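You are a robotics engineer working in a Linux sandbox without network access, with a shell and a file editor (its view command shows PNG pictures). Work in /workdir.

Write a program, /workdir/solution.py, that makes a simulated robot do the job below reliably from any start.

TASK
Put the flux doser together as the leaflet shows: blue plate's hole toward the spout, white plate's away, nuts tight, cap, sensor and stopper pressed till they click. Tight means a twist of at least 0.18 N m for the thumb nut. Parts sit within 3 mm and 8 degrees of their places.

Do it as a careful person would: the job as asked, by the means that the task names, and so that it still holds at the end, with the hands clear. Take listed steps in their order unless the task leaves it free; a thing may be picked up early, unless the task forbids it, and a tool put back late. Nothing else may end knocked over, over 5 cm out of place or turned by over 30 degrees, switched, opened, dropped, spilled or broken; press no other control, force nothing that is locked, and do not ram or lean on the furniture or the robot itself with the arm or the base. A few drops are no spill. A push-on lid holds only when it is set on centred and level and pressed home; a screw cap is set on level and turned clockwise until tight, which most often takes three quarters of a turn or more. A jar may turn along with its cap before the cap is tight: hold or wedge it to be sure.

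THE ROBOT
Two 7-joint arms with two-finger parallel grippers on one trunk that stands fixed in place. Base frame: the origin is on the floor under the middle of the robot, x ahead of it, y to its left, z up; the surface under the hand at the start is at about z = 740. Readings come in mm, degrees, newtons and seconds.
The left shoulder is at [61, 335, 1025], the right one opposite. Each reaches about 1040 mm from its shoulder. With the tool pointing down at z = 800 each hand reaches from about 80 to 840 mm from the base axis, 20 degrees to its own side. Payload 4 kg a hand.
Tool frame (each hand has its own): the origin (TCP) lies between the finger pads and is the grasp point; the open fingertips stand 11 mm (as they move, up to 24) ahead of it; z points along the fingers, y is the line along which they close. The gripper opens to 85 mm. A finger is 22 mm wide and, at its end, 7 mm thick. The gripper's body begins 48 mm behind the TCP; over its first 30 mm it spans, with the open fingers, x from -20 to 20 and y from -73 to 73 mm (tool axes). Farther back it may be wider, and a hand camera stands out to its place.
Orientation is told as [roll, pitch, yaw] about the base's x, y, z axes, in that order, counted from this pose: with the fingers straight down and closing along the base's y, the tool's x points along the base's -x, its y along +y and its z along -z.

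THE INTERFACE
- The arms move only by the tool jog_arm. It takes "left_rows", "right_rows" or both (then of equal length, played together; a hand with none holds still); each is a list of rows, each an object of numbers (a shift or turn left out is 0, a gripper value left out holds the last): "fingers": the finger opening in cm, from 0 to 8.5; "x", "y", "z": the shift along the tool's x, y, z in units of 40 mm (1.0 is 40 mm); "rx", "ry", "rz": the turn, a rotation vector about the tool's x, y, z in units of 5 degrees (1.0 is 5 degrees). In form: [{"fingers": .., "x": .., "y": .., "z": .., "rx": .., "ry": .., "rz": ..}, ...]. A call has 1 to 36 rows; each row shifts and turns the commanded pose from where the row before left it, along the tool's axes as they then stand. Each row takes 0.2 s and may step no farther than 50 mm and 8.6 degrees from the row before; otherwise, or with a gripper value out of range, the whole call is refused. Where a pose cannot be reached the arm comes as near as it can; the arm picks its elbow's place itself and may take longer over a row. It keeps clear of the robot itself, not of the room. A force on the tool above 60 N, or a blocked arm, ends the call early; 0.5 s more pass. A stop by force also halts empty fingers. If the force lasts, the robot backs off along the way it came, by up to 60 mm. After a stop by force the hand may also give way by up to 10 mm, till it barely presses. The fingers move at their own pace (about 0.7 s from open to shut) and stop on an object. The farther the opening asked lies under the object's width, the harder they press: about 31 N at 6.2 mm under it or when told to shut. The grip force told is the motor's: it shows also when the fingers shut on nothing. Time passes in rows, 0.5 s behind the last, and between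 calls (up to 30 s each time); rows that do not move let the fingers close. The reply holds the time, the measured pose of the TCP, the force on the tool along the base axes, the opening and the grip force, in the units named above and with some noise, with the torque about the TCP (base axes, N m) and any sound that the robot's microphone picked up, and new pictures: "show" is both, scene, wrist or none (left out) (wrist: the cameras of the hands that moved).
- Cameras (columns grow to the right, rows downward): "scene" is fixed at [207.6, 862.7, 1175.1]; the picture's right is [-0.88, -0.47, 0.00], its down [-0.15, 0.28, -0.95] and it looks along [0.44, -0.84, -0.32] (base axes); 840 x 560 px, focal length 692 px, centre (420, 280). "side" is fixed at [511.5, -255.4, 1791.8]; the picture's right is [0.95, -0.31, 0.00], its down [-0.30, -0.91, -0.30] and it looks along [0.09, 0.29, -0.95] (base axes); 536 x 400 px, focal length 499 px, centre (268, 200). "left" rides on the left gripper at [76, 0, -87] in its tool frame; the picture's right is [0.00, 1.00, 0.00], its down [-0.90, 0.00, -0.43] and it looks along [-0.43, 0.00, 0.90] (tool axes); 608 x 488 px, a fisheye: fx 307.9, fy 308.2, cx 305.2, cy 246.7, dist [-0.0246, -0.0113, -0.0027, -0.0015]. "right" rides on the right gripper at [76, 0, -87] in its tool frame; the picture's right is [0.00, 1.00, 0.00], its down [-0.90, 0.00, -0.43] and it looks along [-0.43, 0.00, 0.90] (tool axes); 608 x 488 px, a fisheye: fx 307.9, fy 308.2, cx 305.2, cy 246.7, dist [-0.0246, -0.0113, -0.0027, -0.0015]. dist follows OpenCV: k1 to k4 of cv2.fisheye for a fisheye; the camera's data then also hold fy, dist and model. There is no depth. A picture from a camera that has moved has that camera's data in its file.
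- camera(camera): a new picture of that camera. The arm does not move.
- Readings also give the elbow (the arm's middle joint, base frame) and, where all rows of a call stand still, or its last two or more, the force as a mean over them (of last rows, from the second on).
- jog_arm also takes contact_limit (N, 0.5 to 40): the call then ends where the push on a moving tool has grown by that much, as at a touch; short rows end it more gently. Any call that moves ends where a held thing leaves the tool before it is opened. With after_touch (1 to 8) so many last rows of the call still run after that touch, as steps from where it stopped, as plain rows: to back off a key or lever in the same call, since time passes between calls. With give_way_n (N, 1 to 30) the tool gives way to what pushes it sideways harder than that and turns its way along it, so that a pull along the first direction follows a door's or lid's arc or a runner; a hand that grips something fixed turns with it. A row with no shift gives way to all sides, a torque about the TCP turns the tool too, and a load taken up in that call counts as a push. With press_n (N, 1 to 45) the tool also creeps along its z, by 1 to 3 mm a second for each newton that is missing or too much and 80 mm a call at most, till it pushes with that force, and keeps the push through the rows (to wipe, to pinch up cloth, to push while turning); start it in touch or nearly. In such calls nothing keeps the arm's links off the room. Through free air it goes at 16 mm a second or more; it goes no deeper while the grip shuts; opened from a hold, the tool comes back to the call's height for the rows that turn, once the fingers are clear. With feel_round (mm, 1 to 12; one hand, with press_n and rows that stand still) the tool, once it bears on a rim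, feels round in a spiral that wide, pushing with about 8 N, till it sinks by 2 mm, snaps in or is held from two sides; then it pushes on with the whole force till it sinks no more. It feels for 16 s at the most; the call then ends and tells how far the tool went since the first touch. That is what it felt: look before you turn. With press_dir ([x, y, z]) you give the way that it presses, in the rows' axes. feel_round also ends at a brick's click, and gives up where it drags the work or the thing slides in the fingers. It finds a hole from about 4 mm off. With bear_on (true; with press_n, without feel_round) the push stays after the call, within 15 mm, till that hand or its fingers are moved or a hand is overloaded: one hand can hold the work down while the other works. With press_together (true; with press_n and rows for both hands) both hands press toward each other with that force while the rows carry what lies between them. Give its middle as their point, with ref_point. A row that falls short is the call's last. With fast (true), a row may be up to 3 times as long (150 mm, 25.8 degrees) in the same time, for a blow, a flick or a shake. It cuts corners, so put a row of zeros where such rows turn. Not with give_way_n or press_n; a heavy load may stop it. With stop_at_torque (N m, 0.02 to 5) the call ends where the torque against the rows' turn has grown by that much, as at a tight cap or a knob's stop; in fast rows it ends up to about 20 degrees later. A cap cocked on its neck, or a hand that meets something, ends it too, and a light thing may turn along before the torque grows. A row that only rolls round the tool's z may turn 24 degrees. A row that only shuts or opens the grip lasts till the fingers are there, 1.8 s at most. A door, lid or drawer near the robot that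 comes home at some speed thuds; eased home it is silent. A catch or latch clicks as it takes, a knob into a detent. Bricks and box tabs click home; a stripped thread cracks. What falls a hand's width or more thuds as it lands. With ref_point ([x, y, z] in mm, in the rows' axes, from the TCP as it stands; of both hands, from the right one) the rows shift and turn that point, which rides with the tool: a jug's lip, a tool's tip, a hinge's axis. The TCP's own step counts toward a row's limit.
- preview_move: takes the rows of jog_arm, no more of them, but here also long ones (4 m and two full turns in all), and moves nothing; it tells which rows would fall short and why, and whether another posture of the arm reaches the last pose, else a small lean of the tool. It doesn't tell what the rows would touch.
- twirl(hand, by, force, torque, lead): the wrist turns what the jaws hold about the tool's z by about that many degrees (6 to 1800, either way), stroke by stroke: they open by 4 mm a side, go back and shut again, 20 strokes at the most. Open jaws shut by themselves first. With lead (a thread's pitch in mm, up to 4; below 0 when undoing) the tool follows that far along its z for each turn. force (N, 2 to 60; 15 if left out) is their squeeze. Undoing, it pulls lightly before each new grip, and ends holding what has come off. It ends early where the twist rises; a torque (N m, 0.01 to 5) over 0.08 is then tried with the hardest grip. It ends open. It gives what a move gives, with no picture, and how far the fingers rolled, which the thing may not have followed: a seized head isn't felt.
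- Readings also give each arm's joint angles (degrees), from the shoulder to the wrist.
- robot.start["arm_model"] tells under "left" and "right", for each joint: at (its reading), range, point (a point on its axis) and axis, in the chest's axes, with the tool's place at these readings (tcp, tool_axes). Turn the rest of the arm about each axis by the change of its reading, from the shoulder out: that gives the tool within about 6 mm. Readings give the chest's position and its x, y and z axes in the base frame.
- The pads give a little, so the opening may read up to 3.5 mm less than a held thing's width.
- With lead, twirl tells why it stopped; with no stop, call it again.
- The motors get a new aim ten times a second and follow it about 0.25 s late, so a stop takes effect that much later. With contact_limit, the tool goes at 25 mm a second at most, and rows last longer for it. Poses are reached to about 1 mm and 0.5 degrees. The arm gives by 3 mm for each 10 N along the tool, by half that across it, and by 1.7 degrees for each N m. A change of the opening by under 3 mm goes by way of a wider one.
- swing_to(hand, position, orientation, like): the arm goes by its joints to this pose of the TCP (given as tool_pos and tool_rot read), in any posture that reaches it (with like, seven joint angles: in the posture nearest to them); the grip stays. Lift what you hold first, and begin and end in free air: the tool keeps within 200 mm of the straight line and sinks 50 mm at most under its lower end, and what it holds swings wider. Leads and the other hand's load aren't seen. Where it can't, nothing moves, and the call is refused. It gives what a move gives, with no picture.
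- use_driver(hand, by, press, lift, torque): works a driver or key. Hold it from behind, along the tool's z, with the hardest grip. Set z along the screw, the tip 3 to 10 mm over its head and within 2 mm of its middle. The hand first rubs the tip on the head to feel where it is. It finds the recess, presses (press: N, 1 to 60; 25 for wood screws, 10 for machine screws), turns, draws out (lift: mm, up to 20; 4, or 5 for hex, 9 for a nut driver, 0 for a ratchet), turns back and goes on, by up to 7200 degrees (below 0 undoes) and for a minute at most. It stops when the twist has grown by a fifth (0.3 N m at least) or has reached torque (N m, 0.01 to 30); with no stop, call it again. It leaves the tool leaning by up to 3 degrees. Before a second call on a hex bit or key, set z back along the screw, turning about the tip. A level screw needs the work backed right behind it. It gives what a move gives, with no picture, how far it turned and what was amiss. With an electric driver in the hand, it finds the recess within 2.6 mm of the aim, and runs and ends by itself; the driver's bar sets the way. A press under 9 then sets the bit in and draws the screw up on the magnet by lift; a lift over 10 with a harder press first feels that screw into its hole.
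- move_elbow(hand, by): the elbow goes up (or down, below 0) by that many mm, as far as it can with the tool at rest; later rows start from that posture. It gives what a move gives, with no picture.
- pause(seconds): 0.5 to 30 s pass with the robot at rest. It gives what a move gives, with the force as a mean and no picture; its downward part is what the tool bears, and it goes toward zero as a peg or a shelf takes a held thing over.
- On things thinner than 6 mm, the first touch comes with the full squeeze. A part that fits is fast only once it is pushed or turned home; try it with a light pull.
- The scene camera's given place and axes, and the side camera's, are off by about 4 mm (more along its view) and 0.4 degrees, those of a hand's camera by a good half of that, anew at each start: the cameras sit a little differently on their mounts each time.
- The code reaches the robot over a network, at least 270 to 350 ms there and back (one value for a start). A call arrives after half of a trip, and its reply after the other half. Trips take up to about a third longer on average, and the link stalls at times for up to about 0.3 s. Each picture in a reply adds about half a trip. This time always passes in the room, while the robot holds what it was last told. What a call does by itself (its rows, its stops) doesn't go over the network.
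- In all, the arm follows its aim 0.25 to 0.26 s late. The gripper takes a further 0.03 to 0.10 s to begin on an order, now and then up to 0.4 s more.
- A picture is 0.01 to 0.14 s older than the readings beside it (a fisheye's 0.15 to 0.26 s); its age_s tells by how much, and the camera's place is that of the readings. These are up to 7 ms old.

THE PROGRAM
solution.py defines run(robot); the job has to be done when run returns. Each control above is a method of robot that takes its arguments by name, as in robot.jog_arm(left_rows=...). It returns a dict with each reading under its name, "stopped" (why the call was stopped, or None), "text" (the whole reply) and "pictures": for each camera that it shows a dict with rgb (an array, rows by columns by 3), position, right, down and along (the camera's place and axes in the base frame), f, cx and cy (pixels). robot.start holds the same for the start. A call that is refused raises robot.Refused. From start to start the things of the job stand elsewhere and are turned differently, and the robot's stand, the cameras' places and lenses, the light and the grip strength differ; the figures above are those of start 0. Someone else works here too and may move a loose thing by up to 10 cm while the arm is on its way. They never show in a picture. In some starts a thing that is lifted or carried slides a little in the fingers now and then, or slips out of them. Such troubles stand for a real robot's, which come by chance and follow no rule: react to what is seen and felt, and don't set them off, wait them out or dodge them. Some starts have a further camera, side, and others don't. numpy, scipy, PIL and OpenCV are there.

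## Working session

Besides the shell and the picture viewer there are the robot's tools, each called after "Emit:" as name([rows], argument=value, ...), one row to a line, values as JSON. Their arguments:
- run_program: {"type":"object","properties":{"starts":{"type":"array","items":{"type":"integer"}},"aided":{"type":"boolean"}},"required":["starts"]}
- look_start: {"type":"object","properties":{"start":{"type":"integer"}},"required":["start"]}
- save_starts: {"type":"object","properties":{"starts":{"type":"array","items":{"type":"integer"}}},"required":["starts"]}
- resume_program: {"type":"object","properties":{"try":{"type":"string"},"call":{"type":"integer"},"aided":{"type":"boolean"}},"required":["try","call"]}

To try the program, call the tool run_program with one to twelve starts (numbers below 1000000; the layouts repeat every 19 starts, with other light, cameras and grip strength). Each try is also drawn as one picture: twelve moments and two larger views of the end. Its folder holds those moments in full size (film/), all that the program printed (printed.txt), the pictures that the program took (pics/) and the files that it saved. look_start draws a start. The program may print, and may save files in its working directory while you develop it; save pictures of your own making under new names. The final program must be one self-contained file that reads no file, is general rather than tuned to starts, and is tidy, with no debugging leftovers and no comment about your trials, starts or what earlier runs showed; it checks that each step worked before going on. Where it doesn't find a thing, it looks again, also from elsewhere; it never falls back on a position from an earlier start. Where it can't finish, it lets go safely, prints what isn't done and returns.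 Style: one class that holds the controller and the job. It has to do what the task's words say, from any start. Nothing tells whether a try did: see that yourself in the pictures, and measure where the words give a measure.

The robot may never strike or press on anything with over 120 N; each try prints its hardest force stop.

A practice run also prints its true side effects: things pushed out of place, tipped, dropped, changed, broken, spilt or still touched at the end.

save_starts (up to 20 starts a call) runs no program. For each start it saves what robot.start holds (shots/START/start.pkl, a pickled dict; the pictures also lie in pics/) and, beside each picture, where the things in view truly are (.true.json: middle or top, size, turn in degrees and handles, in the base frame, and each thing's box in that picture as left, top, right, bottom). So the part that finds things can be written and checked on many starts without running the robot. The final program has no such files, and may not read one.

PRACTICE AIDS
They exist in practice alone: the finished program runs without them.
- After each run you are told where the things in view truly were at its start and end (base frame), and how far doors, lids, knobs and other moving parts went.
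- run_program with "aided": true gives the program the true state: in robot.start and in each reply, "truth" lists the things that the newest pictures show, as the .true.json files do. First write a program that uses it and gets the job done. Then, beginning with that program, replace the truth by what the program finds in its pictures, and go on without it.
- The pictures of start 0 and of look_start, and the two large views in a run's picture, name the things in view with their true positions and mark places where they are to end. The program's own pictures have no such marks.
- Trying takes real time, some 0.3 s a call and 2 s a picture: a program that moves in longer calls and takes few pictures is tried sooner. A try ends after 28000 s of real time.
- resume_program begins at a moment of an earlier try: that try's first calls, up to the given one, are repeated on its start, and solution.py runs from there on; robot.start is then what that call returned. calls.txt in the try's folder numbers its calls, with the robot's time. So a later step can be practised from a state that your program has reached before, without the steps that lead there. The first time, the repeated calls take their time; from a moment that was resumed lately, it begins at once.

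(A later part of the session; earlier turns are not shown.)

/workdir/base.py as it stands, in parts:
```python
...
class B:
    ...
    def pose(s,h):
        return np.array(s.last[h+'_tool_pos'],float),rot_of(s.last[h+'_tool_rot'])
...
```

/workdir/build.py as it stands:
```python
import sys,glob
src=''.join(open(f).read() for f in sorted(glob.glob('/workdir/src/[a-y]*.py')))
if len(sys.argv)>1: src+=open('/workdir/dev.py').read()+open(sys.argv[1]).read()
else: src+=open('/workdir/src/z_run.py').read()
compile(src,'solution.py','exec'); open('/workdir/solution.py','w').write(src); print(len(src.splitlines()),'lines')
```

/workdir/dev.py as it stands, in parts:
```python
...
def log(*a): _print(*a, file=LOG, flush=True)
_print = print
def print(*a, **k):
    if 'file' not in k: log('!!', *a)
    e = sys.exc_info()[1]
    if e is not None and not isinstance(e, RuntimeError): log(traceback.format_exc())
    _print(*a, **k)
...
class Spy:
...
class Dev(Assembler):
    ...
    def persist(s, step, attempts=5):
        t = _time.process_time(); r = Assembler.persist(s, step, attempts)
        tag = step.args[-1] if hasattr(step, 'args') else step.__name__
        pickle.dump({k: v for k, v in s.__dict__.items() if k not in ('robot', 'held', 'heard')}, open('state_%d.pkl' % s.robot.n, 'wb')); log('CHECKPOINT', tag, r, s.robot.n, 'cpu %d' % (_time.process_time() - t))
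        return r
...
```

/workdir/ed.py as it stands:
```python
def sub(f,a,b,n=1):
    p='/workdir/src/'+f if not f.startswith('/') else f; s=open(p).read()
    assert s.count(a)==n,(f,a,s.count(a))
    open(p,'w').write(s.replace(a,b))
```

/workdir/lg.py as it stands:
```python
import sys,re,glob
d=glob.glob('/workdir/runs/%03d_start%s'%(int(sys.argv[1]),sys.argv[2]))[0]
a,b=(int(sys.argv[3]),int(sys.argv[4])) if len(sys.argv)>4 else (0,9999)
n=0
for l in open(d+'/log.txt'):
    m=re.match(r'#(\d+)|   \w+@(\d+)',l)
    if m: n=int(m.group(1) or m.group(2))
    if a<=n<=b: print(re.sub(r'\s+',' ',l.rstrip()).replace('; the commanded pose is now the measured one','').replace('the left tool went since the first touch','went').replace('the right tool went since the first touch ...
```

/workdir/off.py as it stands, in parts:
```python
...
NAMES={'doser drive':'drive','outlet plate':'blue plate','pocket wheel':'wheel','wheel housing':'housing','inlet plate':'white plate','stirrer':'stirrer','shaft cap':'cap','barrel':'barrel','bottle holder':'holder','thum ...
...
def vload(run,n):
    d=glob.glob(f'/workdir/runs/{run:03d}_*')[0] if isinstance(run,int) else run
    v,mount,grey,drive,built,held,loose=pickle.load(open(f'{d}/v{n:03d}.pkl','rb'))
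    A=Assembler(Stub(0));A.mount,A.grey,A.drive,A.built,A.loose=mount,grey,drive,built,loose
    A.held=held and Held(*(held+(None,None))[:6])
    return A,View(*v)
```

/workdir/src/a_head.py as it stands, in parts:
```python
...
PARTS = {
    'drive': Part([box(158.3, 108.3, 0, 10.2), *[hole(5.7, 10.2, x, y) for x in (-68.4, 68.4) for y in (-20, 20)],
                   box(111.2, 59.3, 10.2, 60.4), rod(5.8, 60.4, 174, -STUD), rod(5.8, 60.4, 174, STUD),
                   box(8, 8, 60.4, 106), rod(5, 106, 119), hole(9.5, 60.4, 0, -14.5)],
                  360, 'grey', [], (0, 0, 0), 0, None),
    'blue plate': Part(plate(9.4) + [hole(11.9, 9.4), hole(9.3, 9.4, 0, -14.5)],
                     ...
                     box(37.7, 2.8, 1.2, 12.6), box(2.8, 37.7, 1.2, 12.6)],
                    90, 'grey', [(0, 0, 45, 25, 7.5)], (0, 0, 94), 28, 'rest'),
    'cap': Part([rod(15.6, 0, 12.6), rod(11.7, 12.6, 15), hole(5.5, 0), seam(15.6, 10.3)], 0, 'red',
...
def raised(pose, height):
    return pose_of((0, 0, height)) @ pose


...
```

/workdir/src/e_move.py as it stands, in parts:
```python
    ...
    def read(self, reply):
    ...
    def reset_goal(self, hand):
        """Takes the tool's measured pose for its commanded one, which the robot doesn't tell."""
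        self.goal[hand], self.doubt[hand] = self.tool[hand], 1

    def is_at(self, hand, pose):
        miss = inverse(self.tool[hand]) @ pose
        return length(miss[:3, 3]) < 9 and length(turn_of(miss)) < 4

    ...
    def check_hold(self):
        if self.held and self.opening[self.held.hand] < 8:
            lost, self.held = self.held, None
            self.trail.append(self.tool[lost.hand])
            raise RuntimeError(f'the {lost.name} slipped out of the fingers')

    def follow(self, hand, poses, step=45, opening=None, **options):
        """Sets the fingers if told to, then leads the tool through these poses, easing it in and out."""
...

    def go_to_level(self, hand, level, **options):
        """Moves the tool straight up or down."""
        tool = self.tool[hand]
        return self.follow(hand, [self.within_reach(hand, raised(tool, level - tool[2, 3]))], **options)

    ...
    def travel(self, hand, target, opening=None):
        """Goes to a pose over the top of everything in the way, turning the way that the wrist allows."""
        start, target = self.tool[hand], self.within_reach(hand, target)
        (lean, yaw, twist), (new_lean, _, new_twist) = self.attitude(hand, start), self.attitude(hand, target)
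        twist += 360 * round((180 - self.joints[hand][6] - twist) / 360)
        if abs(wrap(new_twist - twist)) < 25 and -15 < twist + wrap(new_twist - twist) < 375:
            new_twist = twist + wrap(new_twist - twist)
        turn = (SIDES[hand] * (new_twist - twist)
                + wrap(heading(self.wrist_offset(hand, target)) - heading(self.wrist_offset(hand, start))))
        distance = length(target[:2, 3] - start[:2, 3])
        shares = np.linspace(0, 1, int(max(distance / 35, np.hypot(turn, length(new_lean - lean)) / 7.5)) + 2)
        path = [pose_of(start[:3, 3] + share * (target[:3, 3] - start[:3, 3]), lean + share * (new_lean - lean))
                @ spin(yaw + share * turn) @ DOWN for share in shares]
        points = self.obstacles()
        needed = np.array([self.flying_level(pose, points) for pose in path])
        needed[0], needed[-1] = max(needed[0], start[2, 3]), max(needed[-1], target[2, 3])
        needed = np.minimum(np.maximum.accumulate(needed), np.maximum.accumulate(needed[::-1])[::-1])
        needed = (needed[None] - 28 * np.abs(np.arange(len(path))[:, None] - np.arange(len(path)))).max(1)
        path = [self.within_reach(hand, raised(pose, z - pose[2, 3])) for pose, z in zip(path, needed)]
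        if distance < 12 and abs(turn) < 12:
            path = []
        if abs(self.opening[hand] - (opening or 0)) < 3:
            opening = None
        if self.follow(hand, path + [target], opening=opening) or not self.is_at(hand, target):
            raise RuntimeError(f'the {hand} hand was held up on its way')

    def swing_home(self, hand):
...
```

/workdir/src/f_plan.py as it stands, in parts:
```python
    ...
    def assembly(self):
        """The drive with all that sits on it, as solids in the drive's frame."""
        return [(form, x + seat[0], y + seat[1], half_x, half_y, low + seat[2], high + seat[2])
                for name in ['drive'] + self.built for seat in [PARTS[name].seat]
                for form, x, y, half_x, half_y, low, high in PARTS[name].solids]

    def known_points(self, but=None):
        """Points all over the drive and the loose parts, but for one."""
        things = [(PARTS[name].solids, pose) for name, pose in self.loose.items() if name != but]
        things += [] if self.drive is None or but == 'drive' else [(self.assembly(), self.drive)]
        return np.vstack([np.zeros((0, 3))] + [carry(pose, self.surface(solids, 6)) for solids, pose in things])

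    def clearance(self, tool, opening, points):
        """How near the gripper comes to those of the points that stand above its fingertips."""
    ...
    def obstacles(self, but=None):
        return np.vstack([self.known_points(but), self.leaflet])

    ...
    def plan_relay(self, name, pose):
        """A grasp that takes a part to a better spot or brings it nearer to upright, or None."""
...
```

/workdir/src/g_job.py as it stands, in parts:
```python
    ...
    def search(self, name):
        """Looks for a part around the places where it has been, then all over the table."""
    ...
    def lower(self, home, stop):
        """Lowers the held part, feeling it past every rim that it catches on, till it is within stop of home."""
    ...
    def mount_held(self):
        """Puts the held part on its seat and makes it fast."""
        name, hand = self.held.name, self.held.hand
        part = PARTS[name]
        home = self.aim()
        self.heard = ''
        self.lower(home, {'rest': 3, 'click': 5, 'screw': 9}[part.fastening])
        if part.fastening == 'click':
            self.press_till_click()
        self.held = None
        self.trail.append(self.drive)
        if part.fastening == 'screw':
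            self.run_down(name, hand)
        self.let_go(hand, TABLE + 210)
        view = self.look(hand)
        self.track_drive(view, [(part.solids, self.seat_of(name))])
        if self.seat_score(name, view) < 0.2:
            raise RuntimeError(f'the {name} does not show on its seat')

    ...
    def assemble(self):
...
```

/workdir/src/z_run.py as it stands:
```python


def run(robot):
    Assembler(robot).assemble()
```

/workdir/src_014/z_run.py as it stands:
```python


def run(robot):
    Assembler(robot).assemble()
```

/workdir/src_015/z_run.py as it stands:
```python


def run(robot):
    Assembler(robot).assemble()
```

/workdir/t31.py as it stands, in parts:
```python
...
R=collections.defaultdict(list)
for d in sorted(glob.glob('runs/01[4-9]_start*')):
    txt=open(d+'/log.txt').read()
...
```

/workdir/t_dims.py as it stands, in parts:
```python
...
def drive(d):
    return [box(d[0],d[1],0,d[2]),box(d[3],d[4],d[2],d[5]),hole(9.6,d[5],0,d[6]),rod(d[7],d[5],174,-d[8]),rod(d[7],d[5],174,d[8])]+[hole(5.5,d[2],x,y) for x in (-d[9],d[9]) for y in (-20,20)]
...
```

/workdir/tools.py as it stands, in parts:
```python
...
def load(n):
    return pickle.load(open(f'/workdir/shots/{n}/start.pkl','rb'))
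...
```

View /workdir/runs/016_start79/film.png

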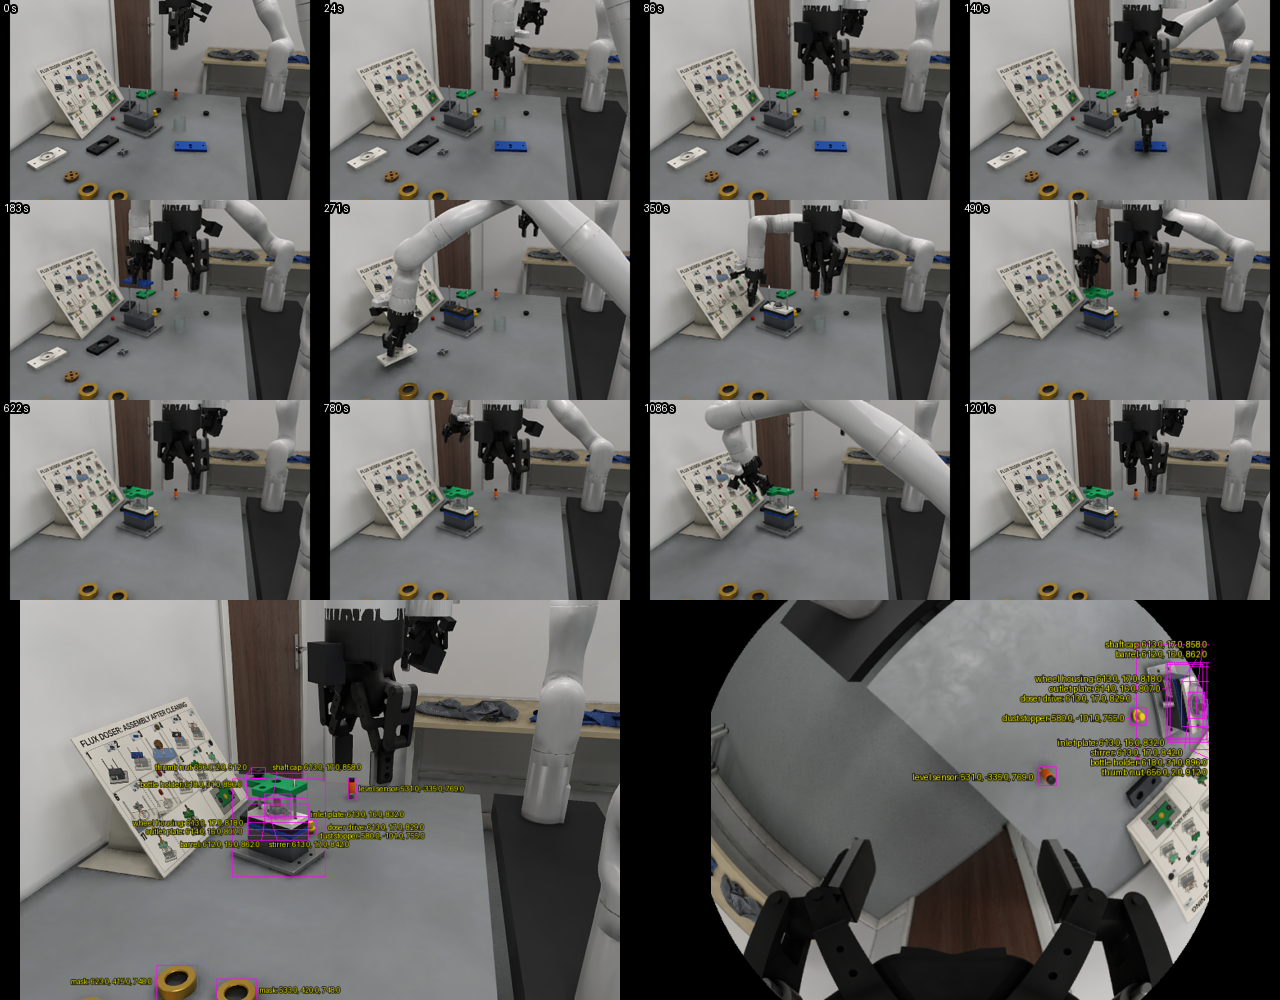

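```bash
cd /workdir; python3 lg.py 16 79 175 184 | cut -c1-260; echo ...; python3 lg.py 16 79 300 345 | grep -v detect | cut -c1-230; echo; grep -h -B1 "slipped out" runs/01[3-6]_*/log.txt | grep "^#" | sed 's/  */ /g' | cut -c1-150
```

```text
#175 557 jog r rows=35 380.6 -399.7 1081.1 / -0.3 -0.1 -44.9 w35.7
#176 562 jog l rows=22 357.9 -177.1 833.5 / 0.1 -0.3 120.2 w44.5
 close@177 [ 0.29 -1.38] -0.0 score 0.69 TRUE second nut off [-0.6 1.8 -0.4] tilt 0
#178 567 jog l rows=7 imit=5 358.8 -179.1 768.4 / -0.2 0.2 120.2 w44.5
#179 568 jog l rows=1 358.9 -179.1 768.9 / -0.3 0.2 120.2 w25.8
#180 571 jog l rows=14 563.2 22.2 960.6 / -0.4 0.2 144.1 w0.2 heard: thud | stopped in row 13 (left hand): the held thing left the tool
!! Trouble: the second nut slipped out of the fingers.
#181 573 jog l rows=4 561.6 20.9 984.6 / -0.3 0.3 144.0 w10.2 heard: thud, thud
#182 578 jog l rows=17 614.0 16.6 965.5 / 0.0 -0.2 60.1 w84.9
 drive@183 True [ 0.35 -0.36] 0.46 shares [0.62] 0.62 off [-1. 0.5
#184 581 jog l rows=3 614.0 16.6 965.4 / 0.0 -0.2 60.1 w84.9
...
 drive@300 True [0.26 0.16] -0.02 shares [0.6] 0.6 off [-1.1 0.6
#301 911 jog l rows=20 709.0 554.2 964.1 / 0.1 0.0 138.8 w84.9
#303 920 jog l rows=28 709.2 553.8 964.7 / -0.1 -0.2 -41.3 w84.9
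#305 932 jog l rows=36 414.1 408.0 966.3 / -0.1 -0.1 64.5 w84.9 q -62 29 -72 106 30 67 95
#306 934 jog l rows=6 379.6 391.2 985.8 / 0.0 0.2 34.8 w84.9 q -71 30 -87 109 31 71 119
#308 938 jog l rows=10 570.1 422.1 984.8 / 0.0 0.2 34.9 w84.9 q -41 46 -66 74 42 85 124
#310 941 jog l rows=9 720.6 428.7 1030.8 / 0.1 -20.0 34.9 w84.9
#312 944 jog l rows=12 718.9 179.5 1028.6 / 0.1 -20.0 34.9 w84.9
#314 948 jog l rows=9 569.0 160.3 985.1 / -0.1 -0.2 35.0 w85.1 q -10 48 -65 70 42 86 97
#316 951 jog l rows=10 379.7 151.1 985.2 / 0.0 0.0 35.0 w84.6 q -23 31 -78 103 32 72 81
#318 953 jog l rows=4 378.9 150.9 1050.0 / 0.0 0.0 35.0 w85.4 q -25 27 -82 95 27 82 85
#319 957 swi l 379.8 400.2 1080.2 / 0.1 -0.1 44.9 w84.9
#320 959 jog r rows=5 380.4 -390.2 984.7 / 0.4 -0.1 -35.1 w85.4
#322 963 jog r rows=10 570.3 -418.2 985.3 / 0.1 0.1 -34.7 w85.4
#324 966 jog r rows=9 719.8 -430.6 1029.9 / -0.2 -20.0 -34.9 w85.4
#326 969 jog r rows=12 720.2 -178.1 1029.3 / -0.2 -20.1 -34.9 w85.4
#328 972 jog r rows=9 569.4 -159.2 985.8 / 0.0 0.1 -34.9 w85.4
#330 976 jog r rows=10 381.2 -149.1 984.2 / -0.1 0.1 -34.9 w85.4
== pick second nut 40.2 left [-19.67 0. 1.83 180. -65. 180. ] at [665.65 72.9 752.95] tilt 89 to [656.84 168.95 752.95] tilt 89
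#332 996 jog r rows=12 378.7 -401.0 1081.6 / 0.0 0.1 -44.8 w85.4
#333 1004 jog l rows=35 670.1 72.1 916.7 / 0.2 -26.5 -109.2 F 0.7 3.0 2.1 T 0.09 0.02 -0.05 w50.6 stopped in row 35 (left hand): the force on the tool passed its limit at 80 N (the readings are from a
!! Trouble: the left hand was held up on its way.
#334 1007 jog l rows=4 669.4 71.2 941.2 / 0.8 -26.3 -109.9 w60.9
#335 1015 jog l rows=35 614.7 16.0 965.7 / -0.3 0.2 30.3 w84.8
 drive@336 True [-0.63 0.1 ] 0.14 shares [0.58] 0.58 off [-0.5 0.5
== pick second nut 40.1 left [-19.67 0. 1.83 180. -65. 180. ] at [665.65 72.9 752.95] tilt 89 to [656.84 168.95 752.95] tilt 89
#337 1029 jog l rows=36 668.5 67.2 922.6 / 0.8 -26.5 -109.8 F -1.1 -1.6 2.8 T 0.25 -0.08 0.03 w51.9 stopped in row 36 (left hand): the force on the tool passed its limit at 79 N (the readings are from
!! Trouble: the left hand was held up on its way.
#338 1031 jog l rows=4 668.4 70.1 942.1 / 0.9 -26.3 -109.5 w62.4
#339 1038 jog l rows=31 613.9 15.9 964.3 / 0.3 -0.2 60.0 w85.2
 drive@340 True [0.33 0.32] 0.15 shares [0.56] 0.56 off [-0.8 0.2
== pick second nut 40.5 left [-19.67 0. 1.83 180. -65. 180. ] at [665.65 72.9 752.95] tilt 89 to [656.84 168.95 752.95] tilt 89
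#341 1051 jog l rows=33 668.9 74.8 925.0 / 0.9 -26.4 -109.7 F 1.4 2.3 5.8 T 0.14 -0.06 0.01 w52.6 stopped in row 33 (left hand): the force on the tool passed its limit at 68 N (the readings are from a
!! Trouble: the left hand was held up on its way.
#342 1053 jog l rows=4 665.3 73.4 937.8 / -0.2 -26.2 -109.4 w62.5
 FELL SHORT [ 668.9 74.8 950. 0.9 -26.4 -109.7]
#343 1055 jog l rows=5 663.7 74.7 1050.3 / -0.2 -26.2 -109.4 w62.5
#344 1068 swi l 379.9 399.7 1080.0 / 0.0 0.1 45.1 w62.5
#345 1072 jog l rows=18 613.0 16.6 964.3 / -0.1 -0.2 90.0 w85.1

#231 767 jog r rows=17 578.7 -109.9 981.8 / 0.0 8.0 -157.2 F -1.1 3.3 0.8 T -0.26 -0.11 -0.02 w0.0 stopped in row 12 (right hand): the held thing left
#94 255 jog l rows=18 653.7 127.7 950.0 / 0.2 0.1 -123.3 w0.0 stopped in row 10 (left hand): the held thing left the tool; the commanded pose is now t
#62 199 jog r rows=17 570.0 -227.7 860.4 / 0.6 57.7 -168.0 w0.0 q 15 41 6 142 2 -61 -4 heard: thud | stopped in row 15 (right hand): the held thing le
#177 583 jog l rows=26 534.5 12.2 957.1 / -28.0 29.0 85.5 w0.0 heard: thud | stopped in row 18 (left hand): the held thing left the tool; the commande
#248 773 jog l rows=18 610.3 221.1 842.5 / 13.8 20.6 -162.9 w0.0 stopped in row 10 (left hand): the held thing left the tool; the commanded pose is no
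#118 395 jog l rows=10 676.8 175.8 844.2 / -0.1 0.2 132.1 F 0.2 -3.2 0.0 T 0.27 -0.06 -0.01 w0.0 heard: thud | stopped in row 6 (left hand): the held 
#50 148 jog r rows=20 507.0 8.8 954.8 / 0.4 0.1 -148.7 w0.0 heard: thud | stopped in row 11 (right hand): the held thing left the tool; the commanded 
#90 262 jog l rows=23 600.4 -1.5 950.7 / -0.1 0.0 153.7 w0.1 heard: thud | stopped in row 15 (left hand): the held thing left the tool; the commanded 
#96 270 jog l rows=15 562.0 96.7 908.2 / -0.1 0.3 137.7 w18.8 
#79 235 jog l rows=25 658.4 105.7 955.1 / 0.1 0.4 168.8 w0.3 stopped in row 9 (left hand): the held thing left the tool; the commanded pose is now the
#100 296 jog l rows=22 658.7 209.1 834.7 / 0.1 -0.1 -161.5 w0.1 stopped in row 8 (left hand): the held thing left the tool; the commanded pose is now 
#143 427 jog r rows=15 722.7 -226.2 820.8 / -0.2 15.9 -165.0 F -1.9 -0.5 2.8 T -0.01 0.02 0.01 w0.2 
#96 277 jog l rows=14 519.7 280.0 906.2 / 0.0 0.9 157.0 F -1.4 -1.7 2.3 T 0.14 -0.07 0.0 w0.0 stopped in row 6 (left hand): the held thing left the to
#50 144 jog r rows=25 442.4 99.8 900.0 / 0.3 0.4 -138.2 w0.2 stopped in row 9 (right hand): the held thing left the tool; the commanded pose is now th
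#180 571 jog l rows=14 563.2 22.2 960.6 / -0.4 0.2 144.1 w0.2 heard: thud | stopped in row 13 (left hand): the held thing left the tool; the commanded
#82 255 jog r rows=28 619.4 -54.1 837.4 / 0.4 -0.4 -34.4 F -0.4 0.0 2.6 T -0.02 0.06 0.01 w0.0 stopped in row 9 (right hand): the held thing left the 
#234 827 jog r rows=14 606.9 -104.7 977.6 / 0.1 0.6 -149.3 w0.0 stopped in row 8 (right hand): the held thing left the tool; the commanded pose is now
```

```bash
cd /workdir; export OMP_NUM_THREADS=1 OPENBLAS_NUM_THREADS=1; grep -ho "heard: [a-z, ]*" runs/016_*/log.txt | sort | uniq -c; grep -h " twi " runs/016_start7[78]/log.txt | sed 's/  */ /g' | cut -c1-330 | head -12; cat > t32.py <<'EOF'
from off import *
import re
for d in sorted(glob.glob('runs/01[4-9]_start*')+glob.glob('runs/02*_start*')):
    L=open(d+'/log.txt').read().split('\n')
    for i,l in enumerate(L):
        if 'slipped out' not in l: continue
        k=re.search('the (.*) slipped',l).group(1); n=int(re.match(r'#(\d+)',L[i-1]).group(1)) if L[i-1].startswith('#') else None
        if n is None: continue
        pk=[x for x in L[:i] if x.startswith('== pick')][-1]; at=np.array(re.search(r'at \[(.*?)\]',pk).group(1).split(),float)
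        ns=[m for m in sorted(int(f[-7:-4]) for f in glob.glob(d+'/t*.pkl')) if m>n][:8]; T=[]
        for m in ns:
            T=[t for t in pickle.load(open(f'{d}/t{m:03d}.pkl','rb')) if NAMES.get(t['name'])==k.replace('second','first') and t['centre'][2]<900]
            if T: break
        A,_=vload(d,ns[0]) if ns else (None,None)
        print(d[5:8],d[-2:],k,'relay' if ' to ' in pk else '',re.search(r'rows=\d+',L[i-1]).group(0),re.findall(r'row \d+',L[i-1]),'from',at[:2].round(),'drive',A and A.drive[:2,3].round(),'landed',[(t['centre'],t.get('tilt',0)) for t in T])
EOF
python3 t32.py
```

```text
     16 heard: snap
     18 heard: snap 
      1 heard: thud 
      1 heard: thud, thud
#212 710 twi r by=900 rque=0.26 lead=1.0 466.4 -171.6 930.5 / -0.1 -0.3 89.9 w38.6 fingers rolled: 336.0 | strokes: 4 | stopped: the twist at the wrist rose to the torque asked for
#217 753 twi r by=900 rque=0.26 lead=1.0 514.1 -95.3 932.1 / 0.1 -0.1 118.3 w39.6 fingers rolled: 258.0 | strokes: 4 | stopped: the twist at the wrist rose to the torque asked for
#222 799 twi r by=900 rque=0.26 lead=1.0 466.7 -171.4 934.0 / 0.0 -0.3 148.4 w39.8 fingers rolled: 233.0 | strokes: 5 | stopped: the twist at the wrist rose to the torque asked for
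#227 820 twi r by=900 rque=0.26 lead=1.0 514.2 -94.7 933.1 / 0.1 -0.2 -174.7 w38.3 fingers rolled: 8.0 | strokes: 2 | stopped: the twist at the wrist rose to the torque asked for
#218 692 twi l by=900 rque=0.26 lead=1.0 568.8 147.9 932.2 / -0.1 0.1 89.2 w38.4 fingers rolled: 280.0 | strokes: 5 | stopped: the twist at the wrist rose to the torque asked for
#223 731 twi l by=900 rque=0.26 lead=1.0 570.3 58.2 933.2 / -0.2 -0.4 119.1 w39.4 fingers rolled: 186.0 | strokes: 4 | stopped: it turns too hard, or the strokes slip, at about 0.24 N m
#228 803 twi l by=900 rque=0.26 lead=1.0 569.1 147.8 933.4 / -0.1 -0.3 -39.9 w38.9 fingers rolled: 550.0 | strokes: 8
#229 824 twi l by=900 rque=0.26 lead=1.0 568.9 147.7 933.9 / -0.3 -0.1 114.5 w38.9 fingers rolled: 22.0 | strokes: 2 | stopped: the twist at the wrist rose to the torque asked for
#234 846 twi l by=900 rque=0.26 lead=1.0 569.6 58.9 932.5 / -0.2 -0.1 126.1 w38.5 fingers rolled: 17.0 | strokes: 2 | stopped: the twist at the wrist rose to the torque asked for
014 55 sensor  rows=17 ['row 15'] from [ 550. -165.] drive [563. -27.] landed [([429.0, -247.0, 749.0], 90)]
014 56 stirrer  rows=26 ['row 18'] from [752. 136.] drive [564.  96.] landed [([512.0, -8.0, 748.0], 0)]
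014 57 stirrer  rows=18 ['row 10'] from [552. 291.] drive [618. -35.] landed [([512.0, 213.0, 748.0], 180)]
015 66 stirrer relay rows=10 ['row 6'] from [718. 214.] drive [647. -97.] landed [([785.0, 193.0, 748.0], 180)]
015 67 blue plate  rows=20 ['row 11'] from [452.  69.] drive [ 577. -102.] landed [([459.0, 45.0, 745.0], 0)]
015 67 white plate  rows=23 ['row 15'] from [632. 124.] drive [ 577. -102.] landed [([613.0, 49.0, 748.0], 0)]
015 72 stirrer  rows=15 [] from [473. 339.] drive [564.  95.] landed [([250.0, 35.0, 748.0], 180)]
015 76 housing  rows=25 ['row 9'] from [649. 125.] drive [619. -35.] landed [([658.0, 122.0, 746.0], 0)]
015 76 white plate  rows=22 ['row 8'] from [670. 268.] drive [619. -34.] landed [([672.0, 265.0, 748.0], 0)]
015 76 barrel relay rows=15 [] from [ 832. -193.] drive [619. -35.] landed [([719.0, -250.0, 767.0], 0)]
016 78 stirrer  rows=14 ['row 6'] from [518. 283.] drive [569. 102.] landed [([526.0, 333.0, 748.0], 180)]
016 79 blue plate  rows=25 ['row 9'] from [387. 114.] drive [614.  17.] landed [([403.0, 123.0, 745.0], 0)]
016 79 second nut  rows=14 ['row 13'] from [ 357. -177.] drive [614.  17.] landed [([988.0, -664.0, 13.0], 90)]
016 87 white plate  rows=28 ['row 9'] from [654. -16.] drive [ 476. -199.] landed [([655.0, -22.0, 748.0], 0)]
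016 87 sensor  rows=14 ['row 8'] from [ 611. -102.] drive [ 476. -199.] landed [([608.0, -104.0, 769.0], 0)]
```

```bash
cd /workdir; grep -n "stirrer" runs/016_start78/log.txt | sed 's/  */ /g' | cut -c1-170; python3 lg.py 16 78 100 128 | grep "^#" | cut -c1-150
```

```text
32: detect@44 stirrer 0 0.77 [518.28 282.52] TRUE stirrer off [ 0.7 0.5 -0.2] tilt 0
110:== pick stirrer 4.5 left [ 0. 0. 31.25 0. 0. 45. ] at [518.28 282.52 740. ] tilt 0
112: close@93 [0.37 0.05] -0.2 score 0.86 TRUE stirrer off [ 0.3 0.4 -0.2] tilt 0
116:!! Trouble: the stirrer slipped out of the fingers.
121: detect@101 stirrer 0 0.79 [525.65 332.42] TRUE stirrer off [ 0.4 0.6 -0.2] tilt 180
122: detect@101 stirrer 90 0.28 [506.67 347.82] TRUE stirrer off [19.1 -6.6 -6.3] tilt 180
123: detect@101 stirrer 180 0.87 [525.72 331.98] TRUE stirrer off [0.3 1. 0.8] tilt 180
124:== pick stirrer 33.9 left [ -7.69 -7.69 -11.63 180. 40. 45. ] at [525.72 331.98 755.5 ] tilt 179 to [532.01 307.49 754.32] tilt 89
126: close@103 [0.5 0.89] 0.1 score 0.79 TRUE stirrer off [-0.2 0.1 0.8] tilt 180
127: close@103 [-0.01 -0.09] 0.3 score 0.56 TRUE stirrer off [-0.2 0.2 -0.2] tilt 180
131: held@107 moved [ 0.62 -0.23 -0.04] [ 0. -0. 0.51] shares 0.59 0.61 TRUE stirrer off [-0.2 0.8 -0.6] tilt 90 own tilt 90.0
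134:== pick stirrer 37.5 left [ -9.44 -9.44 22.67 0. 55. -135. ] at [532.01 307.49 754.32] tilt 89 to [530. 300. 740.] tilt 0
136: close@111 [ 0.1 -0.2] 0.1 score 0.77 TRUE stirrer off [ 0. 0.7 -0.3] tilt 90
140: held@115 moved [ 1.04 -0.25 0.13] [ 0. -0. 0.86] shares 0.59 0.72 TRUE stirrer off [ 0.1 0.7 -2.4] tilt 0 own tilt 0.7
144: detect@119 stirrer 0 0.78 [531.09 300.57] TRUE stirrer off [-0.1 1.4 -0.2] tilt 0
145: detect@119 stirrer 90 0.44 [538.79 295.22] TRUE stirrer off [-15.8 8.6 -6.3] tilt 0
146: detect@119 stirrer 180 0.74 [531.06 300.26] TRUE stirrer off [-0.1 1.7 0.8] tilt 0
147:== pick stirrer 4.5 left [ 0. 0. 31.25 0. 0. 45. ] at [531.09 300.57 740. ] tilt 0
149: close@121 [0.11 0.66] 0.1 score 0.82 TRUE stirrer off [-0.2 0.8 -0.2] tilt 0
150: close@121 [ 0.04 -0.17] -1.2 score 0.61 TRUE stirrer off [-0.2 0.9 0.8] tilt 0
154: held@125 moved [-0.15 0.49 0.06] [-0. -0. 0.09] shares 0.72 0.72 TRUE stirrer off [ 0.1 0.5 -1.2] tilt 1 own tilt 0.3
160: seated@128 0.80 col 0.90 TRUE stirrer off [ 0.2 0.7 -0.2] tilt 0
161:CHECKPOINT stirrer True 128 cpu 10
#100 288 jog l rows=10 518.3 282.5 966.5 / -0.2 0.1 83.3 w84.9
#102 295 jog l rows=11 522.8 321.1 832.0 / 0.0 -40.1 75.4 w46.1 q 41 44 24 104 33 45 55
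#104 299 jog l rows=7 imit=5 522.9 322.8 766.5 / 0.0 -40.1 75.5 w46.1 q 41 53 24 104 34 37 50
#105 301 jog l rows=1 522.9 322.7 766.9 / 0.0 -40.1 75.5 w28.9 q 41 53 24 104 34 37 50
#106 306 jog l rows=17 535.4 317.5 794.8 / 0.6 49.9 75.2 w28.9 q -34 64 -25 75 -18 73 132
#108 310 jog l rows=10 imit=3 534.7 318.3 765.0 / 0.6 49.9 75.7 w28.9 q -34 67 -24 75 -18 70 133 TOUCH 10
#109 312 jog l rows=6 536.0 318.1 829.8 / 0.5 49.8 75.7 w38.7 q -35 61 -26 76 -18 75 130
#110 317 jog l rows=17 525.6 285.5 833.4 / 0.4 -34.8 74.7 w45.9 q 38 42 18 101 29 48 58
#112 321 jog l rows=8 imit=5 524.3 285.9 766.6 / 0.3 -35.1 75.0 w45.9 q 39 50 19 102 31 40 52
#113 322 jog l rows=1 524.2 285.9 767.0 / 0.2 -35.1 75.0 w28.5 q 39 50 19 102 31 40 52
#114 327 jog l rows=17 534.3 313.3 793.1 / 0.1 54.9 75.0 w28.5 q -36 67 -26 73 -19 75 133
#116 331 jog l rows=10 imit=3 534.6 313.6 763.5 / 1.4 55.0 76.6 w28.5 q -35 71 -25 72 -19 74 134 TOUCH 10
#117 333 jog l rows=6 533.4 312.7 830.0 / 1.4 54.9 76.5 w38.7 q -36 64 -27 74 -20 78 130
#118 337 jog l rows=13 531.9 301.2 964.2 / 0.0 0.3 85.9 w84.9
#120 344 jog l rows=16 531.0 301.0 835.2 / 0.0 0.0 165.2 w43.5
#122 348 jog l rows=7 imit=5 530.7 301.9 771.2 / 0.0 -0.1 165.2 w43.5
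#123 350 jog l rows=1 530.8 301.9 771.4 / 0.0 0.0 165.2 w25.8
#124 354 jog l rows=14 569.8 101.1 908.4 / -0.2 0.2 136.3 w25.8
#126 358 jog l rows=10 imit=7 569.3 103.4 866.1 / -0.2 0.2 136.3 w25.8 TOUCH 10
#127 360 jog l rows=6 569.6 103.0 950.6 / -0.2 -0.1 136.3 w35.9
```

```bash
cd /workdir; grep -ho "fingers rolled.*" runs/01[456]_*/log.txt | sed 's/fingers rolled: [-0-9.]* | strokes: [0-9]*//' | sort | uniq -c; for d in runs/016_*; do echo -n "${d: -2}: "; grep " twi " $d/log.txt | sed -E 's/.*twi (.) by=([-0-9.]*).*rolled: ([-0-9.]*).*strokes: [0-9]*(.*)/\1\3\4/; s/ \| stopped: the twist.*/T/; s/ \| stopped: it turns too hard.*about ([0-9.]*).*/S\1/' | tr '\n' ' '; grep -o "holder tilt [-0-9.]*" $d/log.txt | tr '\n' ' '; echo; done; grep -h "feel\|round" runs/016_*/log.txt | sed 's/  */ /g' | cut -c1-250 | head -30
```

```text
      5 
      1  | stopped: it turns too hard, or the strokes slip, at about 0.20 N m
      1  | stopped: it turns too hard, or the strokes slip, at about 0.21 N m
      1  | stopped: it turns too hard, or the strokes slip, at about 0.24 N m
    187  | stopped: the twist at the wrist rose to the torque asked for
77: r336.0T r258.0T r233.0T r8.0T holder tilt 0.14 
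78: l280.0T l186.0S0.24 l550.0 l22.0T l17.0T holder tilt -0.27 
79: 
80: l284.0T l191.0T l2.0T holder tilt 0.32 
81: l286.0T l234.0T l21.0T holder tilt -0.04 
82: r322.0T r263.0T r1.0T holder tilt -0.16 
83: l305.0T l227.0T l1.0T holder tilt 0.03 
84: l322.0T l247.0T l1.0T holder tilt 0.97 
85: r286.0T r246.0T r2.0T holder tilt 0.31 
86: r296.0T r197.0S0.21 r17.0T r2.0T holder tilt -0.23 
87: r300.0T r158.0S0.20 r17.0T r222.0T r1.0T holder tilt 0.16 
88: l277.0T l212.0T l0.0T holder tilt 0.23 
```

```bash
cd /workdir; for d in runs/016_*; do awk -v d=${d: -2} '/^== pick/{p=$3" "$4} /ound=/{print d, p, $0}' $d/log.txt; done | sed 's/  */ /g; s/the \(left\|right\) tool went since the first touch/went/' | cut -c1-220; grep -h "seated@" runs/016_*/log.txt | awk '{k=$6; if($7!="off")k=k" "$7; if(!(k in m)||$2<m[k])m[k]=$2; if(!(k in c)||$4<c[k])c[k]=$4} END{for(k in m)print k,m[k],c[k]}'; grep -h "drive@" runs/016_*/log.txt | grep -v "True" | head; grep -h "close@" runs/016_*/log.txt | sed -E 's/.*score ([0-9.]*) TRUE (.*) off.*/\1 \2/' | sort | head -20 | tr '\n' ';'
```

```text
77 blue plate #53 158 jog r rows=3 ss_n=10 ound=3 499.3 -120.2 847.0 / -0.7 0.4 -120.5 w54.0 went: [0.2, 0.0, -80.6]
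77 housing 12.5 #95 286 jog l rows=3 ss_n=10 ound=3 484.8 -144.1 845.8 / -0.2 5.4 59.3 w54.1 went: [0.6, 2.3, -80.4]
77 holder 4.8 #147 439 jog r rows=3 ss_n=10 ound=3 506.8 -106.0 911.6 / 0.2 -1.0 -120.0 w54.2 went: [-1.0, 1.0, -14.5] | stopped in row 3 (right hand): it sank and bears again, or is held from two sides; the commanded po
78 housing 13.1 #79 234 jog l rows=3 ss_n=10 ound=3 570.1 87.5 844.2 / -0.2 -1.7 91.8 w53.9 went: [0.8, -0.6, -80.7]
78 holder 4.6 #155 432 jog r rows=3 ss_n=10 ound=3 570.7 70.7 911.4 / 0.5 2.5 -88.9 w53.9 went: [0.4, -1.6, -14.8] | stopped in row 3 (right hand): it sank and bears again, or is held from two sides; the commanded pose i
79 blue plate #66 197 jog r rows=3 ss_n=10 ound=3 600.1 22.1 847.2 / 0.1 2.3 -19.1 w54.1 went: [0.1, 0.7, -79.5]
79 white plate #104 314 jog l rows=3 ss_n=10 ound=3 613.3 16.8 848.8 / -0.6 -0.1 158.6 F -1.5 -2.1 5.3 T -0.09 0.0 1.11 w54.3 went: [0.2, 0.3, -0.5]
79 holder 4.7 #148 437 jog r rows=3 ss_n=10 ound=3 583.4 26.7 910.8 / -1.2 0.2 160.7 F 2.6 1.9 -0.9 T 0.04 0.05 0.01 w53.8 went: [-0.5, -1.1, 0.1] | stopped in row 3 (right hand): it sank and bears again, or is held from
80 blue plate #52 148 jog l rows=3 ss_n=10 ound=3 450.6 32.7 845.3 / -0.2 -0.4 169.2 w54.3 went: [0.5, -0.8, -80.0]
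80 housing 19.2 #83 254 jog l rows=3 ss_n=10 ound=3 451.6 32.9 833.1 / -0.2 0.7 170.7 F 0.5 0.5 6.5 T 0.0 0.12 -1.1 w54.0 went: [1.3, -0.4, -0.3]
80 white plate #93 286 jog l rows=3 ss_n=10 ound=3 439.3 35.7 847.0 / 0.3 -0.3 169.4 w54.0 went: [0.8, 0.4, -79.2]
80 barrel 0.3 #127 384 jog r rows=3 ss_n=10 ound=3 438.7 34.1 883.2 / -0.7 1.7 -160.8 w52.0 went: [-1.3, -2.5, 0.0] | stopped in row 3 (right hand): it sank and bears again, or is held from two sides; the commanded pose 
80 holder 4.6 #137 414 jog r rows=3 ss_n=10 ound=3 409.1 40.2 911.0 / 0.3 -1.3 -10.2 w53.8 went: [-1.4, -0.5, -14.8] | stopped in row 3 (right hand): it sank and bears again, or is held from two sides; the commanded pose
81 blue plate #53 161 jog r rows=3 ss_n=10 ound=3 564.1 31.1 845.0 / 0.0 1.2 -159.7 w54.0 went: [1.1, -0.6, -80.2]
81 housing 12.5 #74 227 jog l rows=3 ss_n=10 ound=3 566.0 32.4 846.0 / 0.2 2.1 -158.9 w54.0 went: [0.2, 1.0, -80.7]
81 white plate #85 263 jog l rows=3 ss_n=10 ound=3 549.8 26.5 848.5 / 0.3 4.5 -159.5 w53.9 went: [1.6, 1.9, -79.0]
82 white plate #82 259 jog l rows=3 ss_n=10 ound=3 602.0 -67.0 845.9 / 0.1 0.9 90.4 w53.7 went: [-0.7, 0.1, -4.0] | stopped in row 3 (left hand): it sank and bears again, or is held from two sides; the commanded pose is 
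82 holder 6.1 #131 410 jog r rows=3 ss_n=10 ound=3 645.2 -66.4 913.3 / 0.8 -0.1 -179.2 F 5.5 -2.3 1.1 T -0.08 -0.15 -0.36 w32.1 went: [0.2, 0.9, -0.1]
83 housing 13.0 #70 210 jog l rows=3 ss_n=10 ound=3 561.2 35.6 844.7 / -0.1 0.1 -158.1 F 0.5 0.6 -2.4 T 0.02 -0.02 0.01 w53.9 
83 white plate #81 245 jog l rows=3 ss_n=10 ound=3 550.2 31.0 858.5 / 0.7 -3.8 -158.9 w53.9 went: [2.1, -0.1, -67.3]
84 housing 12.6 #70 207 jog l rows=3 ss_n=10 ound=3 544.3 52.7 844.8 / 0.2 4.5 124.9 w54.1 went: [-1.1, 0.8, -80.2]
85 white plate #107 328 jog r rows=3 ss_n=10 ound=3 646.6 -95.3 845.7 / 0.0 -3.0 -147.2 F -1.0 -0.1 3.3 T 0.08 -0.18 0.01 w54.0 went: [0.6, -0.9, -77.1]
86 blue plate #53 163 jog r rows=3 ss_n=10 ound=3 575.6 -86.9 845.4 / 0.1 -0.1 -86.5 w53.9 went: [-1.2, -0.7, -79.9]
87 blue plate #54 177 jog r rows=3 ss_n=10 ound=3 490.7 -196.0 857.8 / -0.5 0.0 -170.0 w54.0 went: [0.2, 0.5, -66.9]
87 white plate #95 296 jog r rows=3 ss_n=10 ound=3 478.1 -198.3 851.5 / -0.1 0.1 -169.0 w53.9 went: [-0.3, 0.4, -79.5]
88 blue plate #52 157 jog l rows=3 ss_n=10 ound=3 556.9 69.7 845.5 / -0.1 -0.4 -177.8 w53.9 went: [0.2, -0.8, -77.7]
88 blue plate #54 168 jog l rows=3 ss_n=10 ound=3 555.5 70.1 824.4 / -0.2 1.7 -177.1 w53.9 went: [-1.2, 0.3, -2.6] | stopped in row 3 (left hand): it sank and bears again, or is held from two sides; the commanded pose is
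88 white plate #98 290 jog l rows=3 ss_n=10 ound=3 541.4 69.8 847.0 / -0.1 -0.3 -176.9 w53.9 went: [0.9, 1.2, -79.4]
88 holder 4.2 #141 415 jog r rows=3 ss_n=10 ound=3 512.3 67.0 925.3 / -0.5 0.0 -176.4 w53.9 went: [0.6, -2.6, -13.1] | stopped in row 3 (right hand): it sank and bears again, or is held from two sides; the commanded pose
88 holder 4.2 #143 419 jog r rows=3 ss_n=10 ound=3 512.1 67.8 910.9 / 0.1 0.7 -177.0 w53.9 went: [-0.4, 1.0, -14.6] | stopped in row 3 (right hand): it sank and bears again, or is held from two sides; the commanded pose 
first nut 0.64 0.57
barrel 0.49 0.30
cap 0.57 0.72
wheel 0.80 0.42
stopper 0.51 0.38
second nut 0.12 0.01
stirrer 0.72 0.75
sensor 0.54 0.65
white plate 0.66 0.58
holder 0.69 0.87
blue plate 0.48 0.88
housing 0.60 0.71
0.22 second nut;0.42 second nut;0.52 barrel;0.53 barrel;0.55 barrel;0.56 barrel;0.56 sensor;0.56 stirrer;0.58 barrel;0.58 sensor;0.58 sensor;0.58 sensor;0.59 sensor;0.59 sensor;0.60 barrel;0.60 barrel;0.60 sensor;0.61 barrel;0.61 sensor;0.61 stirrer;
```

```bash
cd /workdir; export OMP_NUM_THREADS=1 OPENBLAS_NUM_THREADS=1; cp -r src src_016; cat > /tmp/e7.py <<'EOF'
import sys; sys.path.insert(0,'/workdir')
from ed import sub
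sub('a_head.py',"[(0, 0, 45, 25, 7.5)], (0, 0, 94), 28, 'rest')","[(0, 0, 45, 25, 2)], (0, 0, 94), 28, 'slide')")
sub('g_job.py',"""        self.lower(home, {'rest': 3, 'click': 5, 'screw': 9}[part.fastening])
""","""        if part.fastening == 'slide':
            # The fingers don't fit into the white plate's ring; the shaft guides the part the last bit.
            self.lower(raised(home, 9), 0)
        else:
            self.lower(home, {'rest': 3, 'click': 5, 'screw': 9}[part.fastening])
""")
sub('f_plan.py','''        """Points all over the drive and the loose parts, but for one."""
        things = [(PARTS[name].solids, pose) for name, pose in self.loose.items() if name != but]
        things += [] if self.drive is None or but == 'drive' else [(self.assembly(), self.drive)]
''','''        """Points all over the loose parts and the drive, but for one of them; overhangs reach down to the table."""
        things = [(PARTS[name].solids, pose) for name, pose in self.loose.items() if name != but]
        if self.drive is not None and but != 'drive':
            overhangs = [(*solid[:5], 0, solid[5]) for solid in self.assembly() if solid[2] > 30 and solid[6] > solid[5]]
            things.append((self.assembly() + overhangs, self.drive))
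''')
sub('e_move.py',"""        if self.follow(hand, path + [target], opening=opening) or not self.is_at(hand, target):
            raise RuntimeError(f'the {hand} hand was held up on its way')
""","""        if path and path[-1][2, 3] > target[2, 3] + 15:
            self.arrive(hand, path, opening=opening)
            self.arrive(hand, [target], step=10, contact_limit=8)
        else:
            self.arrive(hand, path + [target], opening=opening)
""")
sub('e_move.py','''    def go_to_level(self''','''    def arrive(self, hand, poses, **options):
        """Like follow, for a way that has to be free."""
        if self.follow(hand, poses, **options) or not self.is_at(hand, poses[-1]):
            raise RuntimeError(f'the {hand} hand was held up on its way')

    def go_to_level(self''')
EOF
python3 /tmp/e7.py; cat > t33.py <<'EOF'
from off import *
d='runs/016_start79'
A,v=vload(d,336); f=max(glob.glob(d+'/state_*.pkl'),key=lambda f:int(f.split('_')[-1][:-4])*(int(f.split('_')[-1][:-4])<300)); S=pickle.load(open(f,'rb')); A.clutter,A.leaflet=S['clutter'],S['leaflet']
L=[l for l in open(d+'/log.txt') if l.startswith('== pick second')]; print(L[-1])
p=A.loose['second nut']; print(p.round(1), len(A.known_points()))
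g=A.plan_relay('second nut',p); print(g and (g.cost,g.hand,(g.pose@g.grip).round(2)))
if g:
    P=A.obstacles('second nut'); t=g.pose@g.grip
    print([round(A.clearance(raised(t,h),44,P),1) for h in range(0,200,15)])
EOF
python3 t33.py
```

```text
== pick second nut 40.3 left [-19.67   0.     1.83 180.   -65.   180.  ] at [665.65  72.9  752.95] tilt 89 to [656.84 168.95 752.95] tilt 89

[[ -0.    0.9  -0.3 665.6]
 [ -0.   -0.3  -0.9  72.9]
 [ -1.    0.    0.  752.9]
 [  0.    0.    0.    1. ]] 6756
None
```

```bash
cd /workdir; cat > x4.py <<'EOF'
class Clumsy(Dev):
    def jog(s, hand, rows, **options):
        if s.held and s.held.name in s.to_drop and len(rows) > 7 and not options:
            s.to_drop.remove(s.held.name)
            k = int(s.rng.integers(3, min(len(rows), 15)))
            log('######## drop', s.held.name, 'at row', k, 'of', len(rows))
            _print('drop', s.held.name, k, len(rows))
            rows = rows[:k] + [dict(rows[k], fingers=(s.held.width + 8) / 10)] + rows[k + 1:k + 3] + [{'fingers': 0}]
            s.read(s.robot.jog_arm(**{hand + '_rows': [{a: float(b) for a, b in r.items()} for r in rows]}))
            s.reset_goal(hand)
            if s.opening[hand] > 8: s.read(s.robot.jog_arm(**{hand + '_rows': [{'fingers': 0.0}]}))
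            s.check_hold()
            return None
        return Dev.jog(s, hand, rows, **options)
def run(robot):
    Spy.cap = 1700
    A = Clumsy(Spy(robot)); A.rng = np.random.default_rng(int(robot.start['left_tool_pos'][0] * 10 + robot.start['right_tool_pos'][2] * 1000))
    A.to_drop = [str(n) for n in A.rng.choice(list(PARTS)[1:], 5, replace=False)]
    try: A.assemble()
    except Exception: traceback.print_exc(file=sys.stdout)
EOF
sed -i "s/if k not in ('robot', 'held', 'heard')/if k not in ('robot', 'held', 'heard', 'rng')/" dev.py; python3 build.py x4.py
```

```text
1462 lines
```

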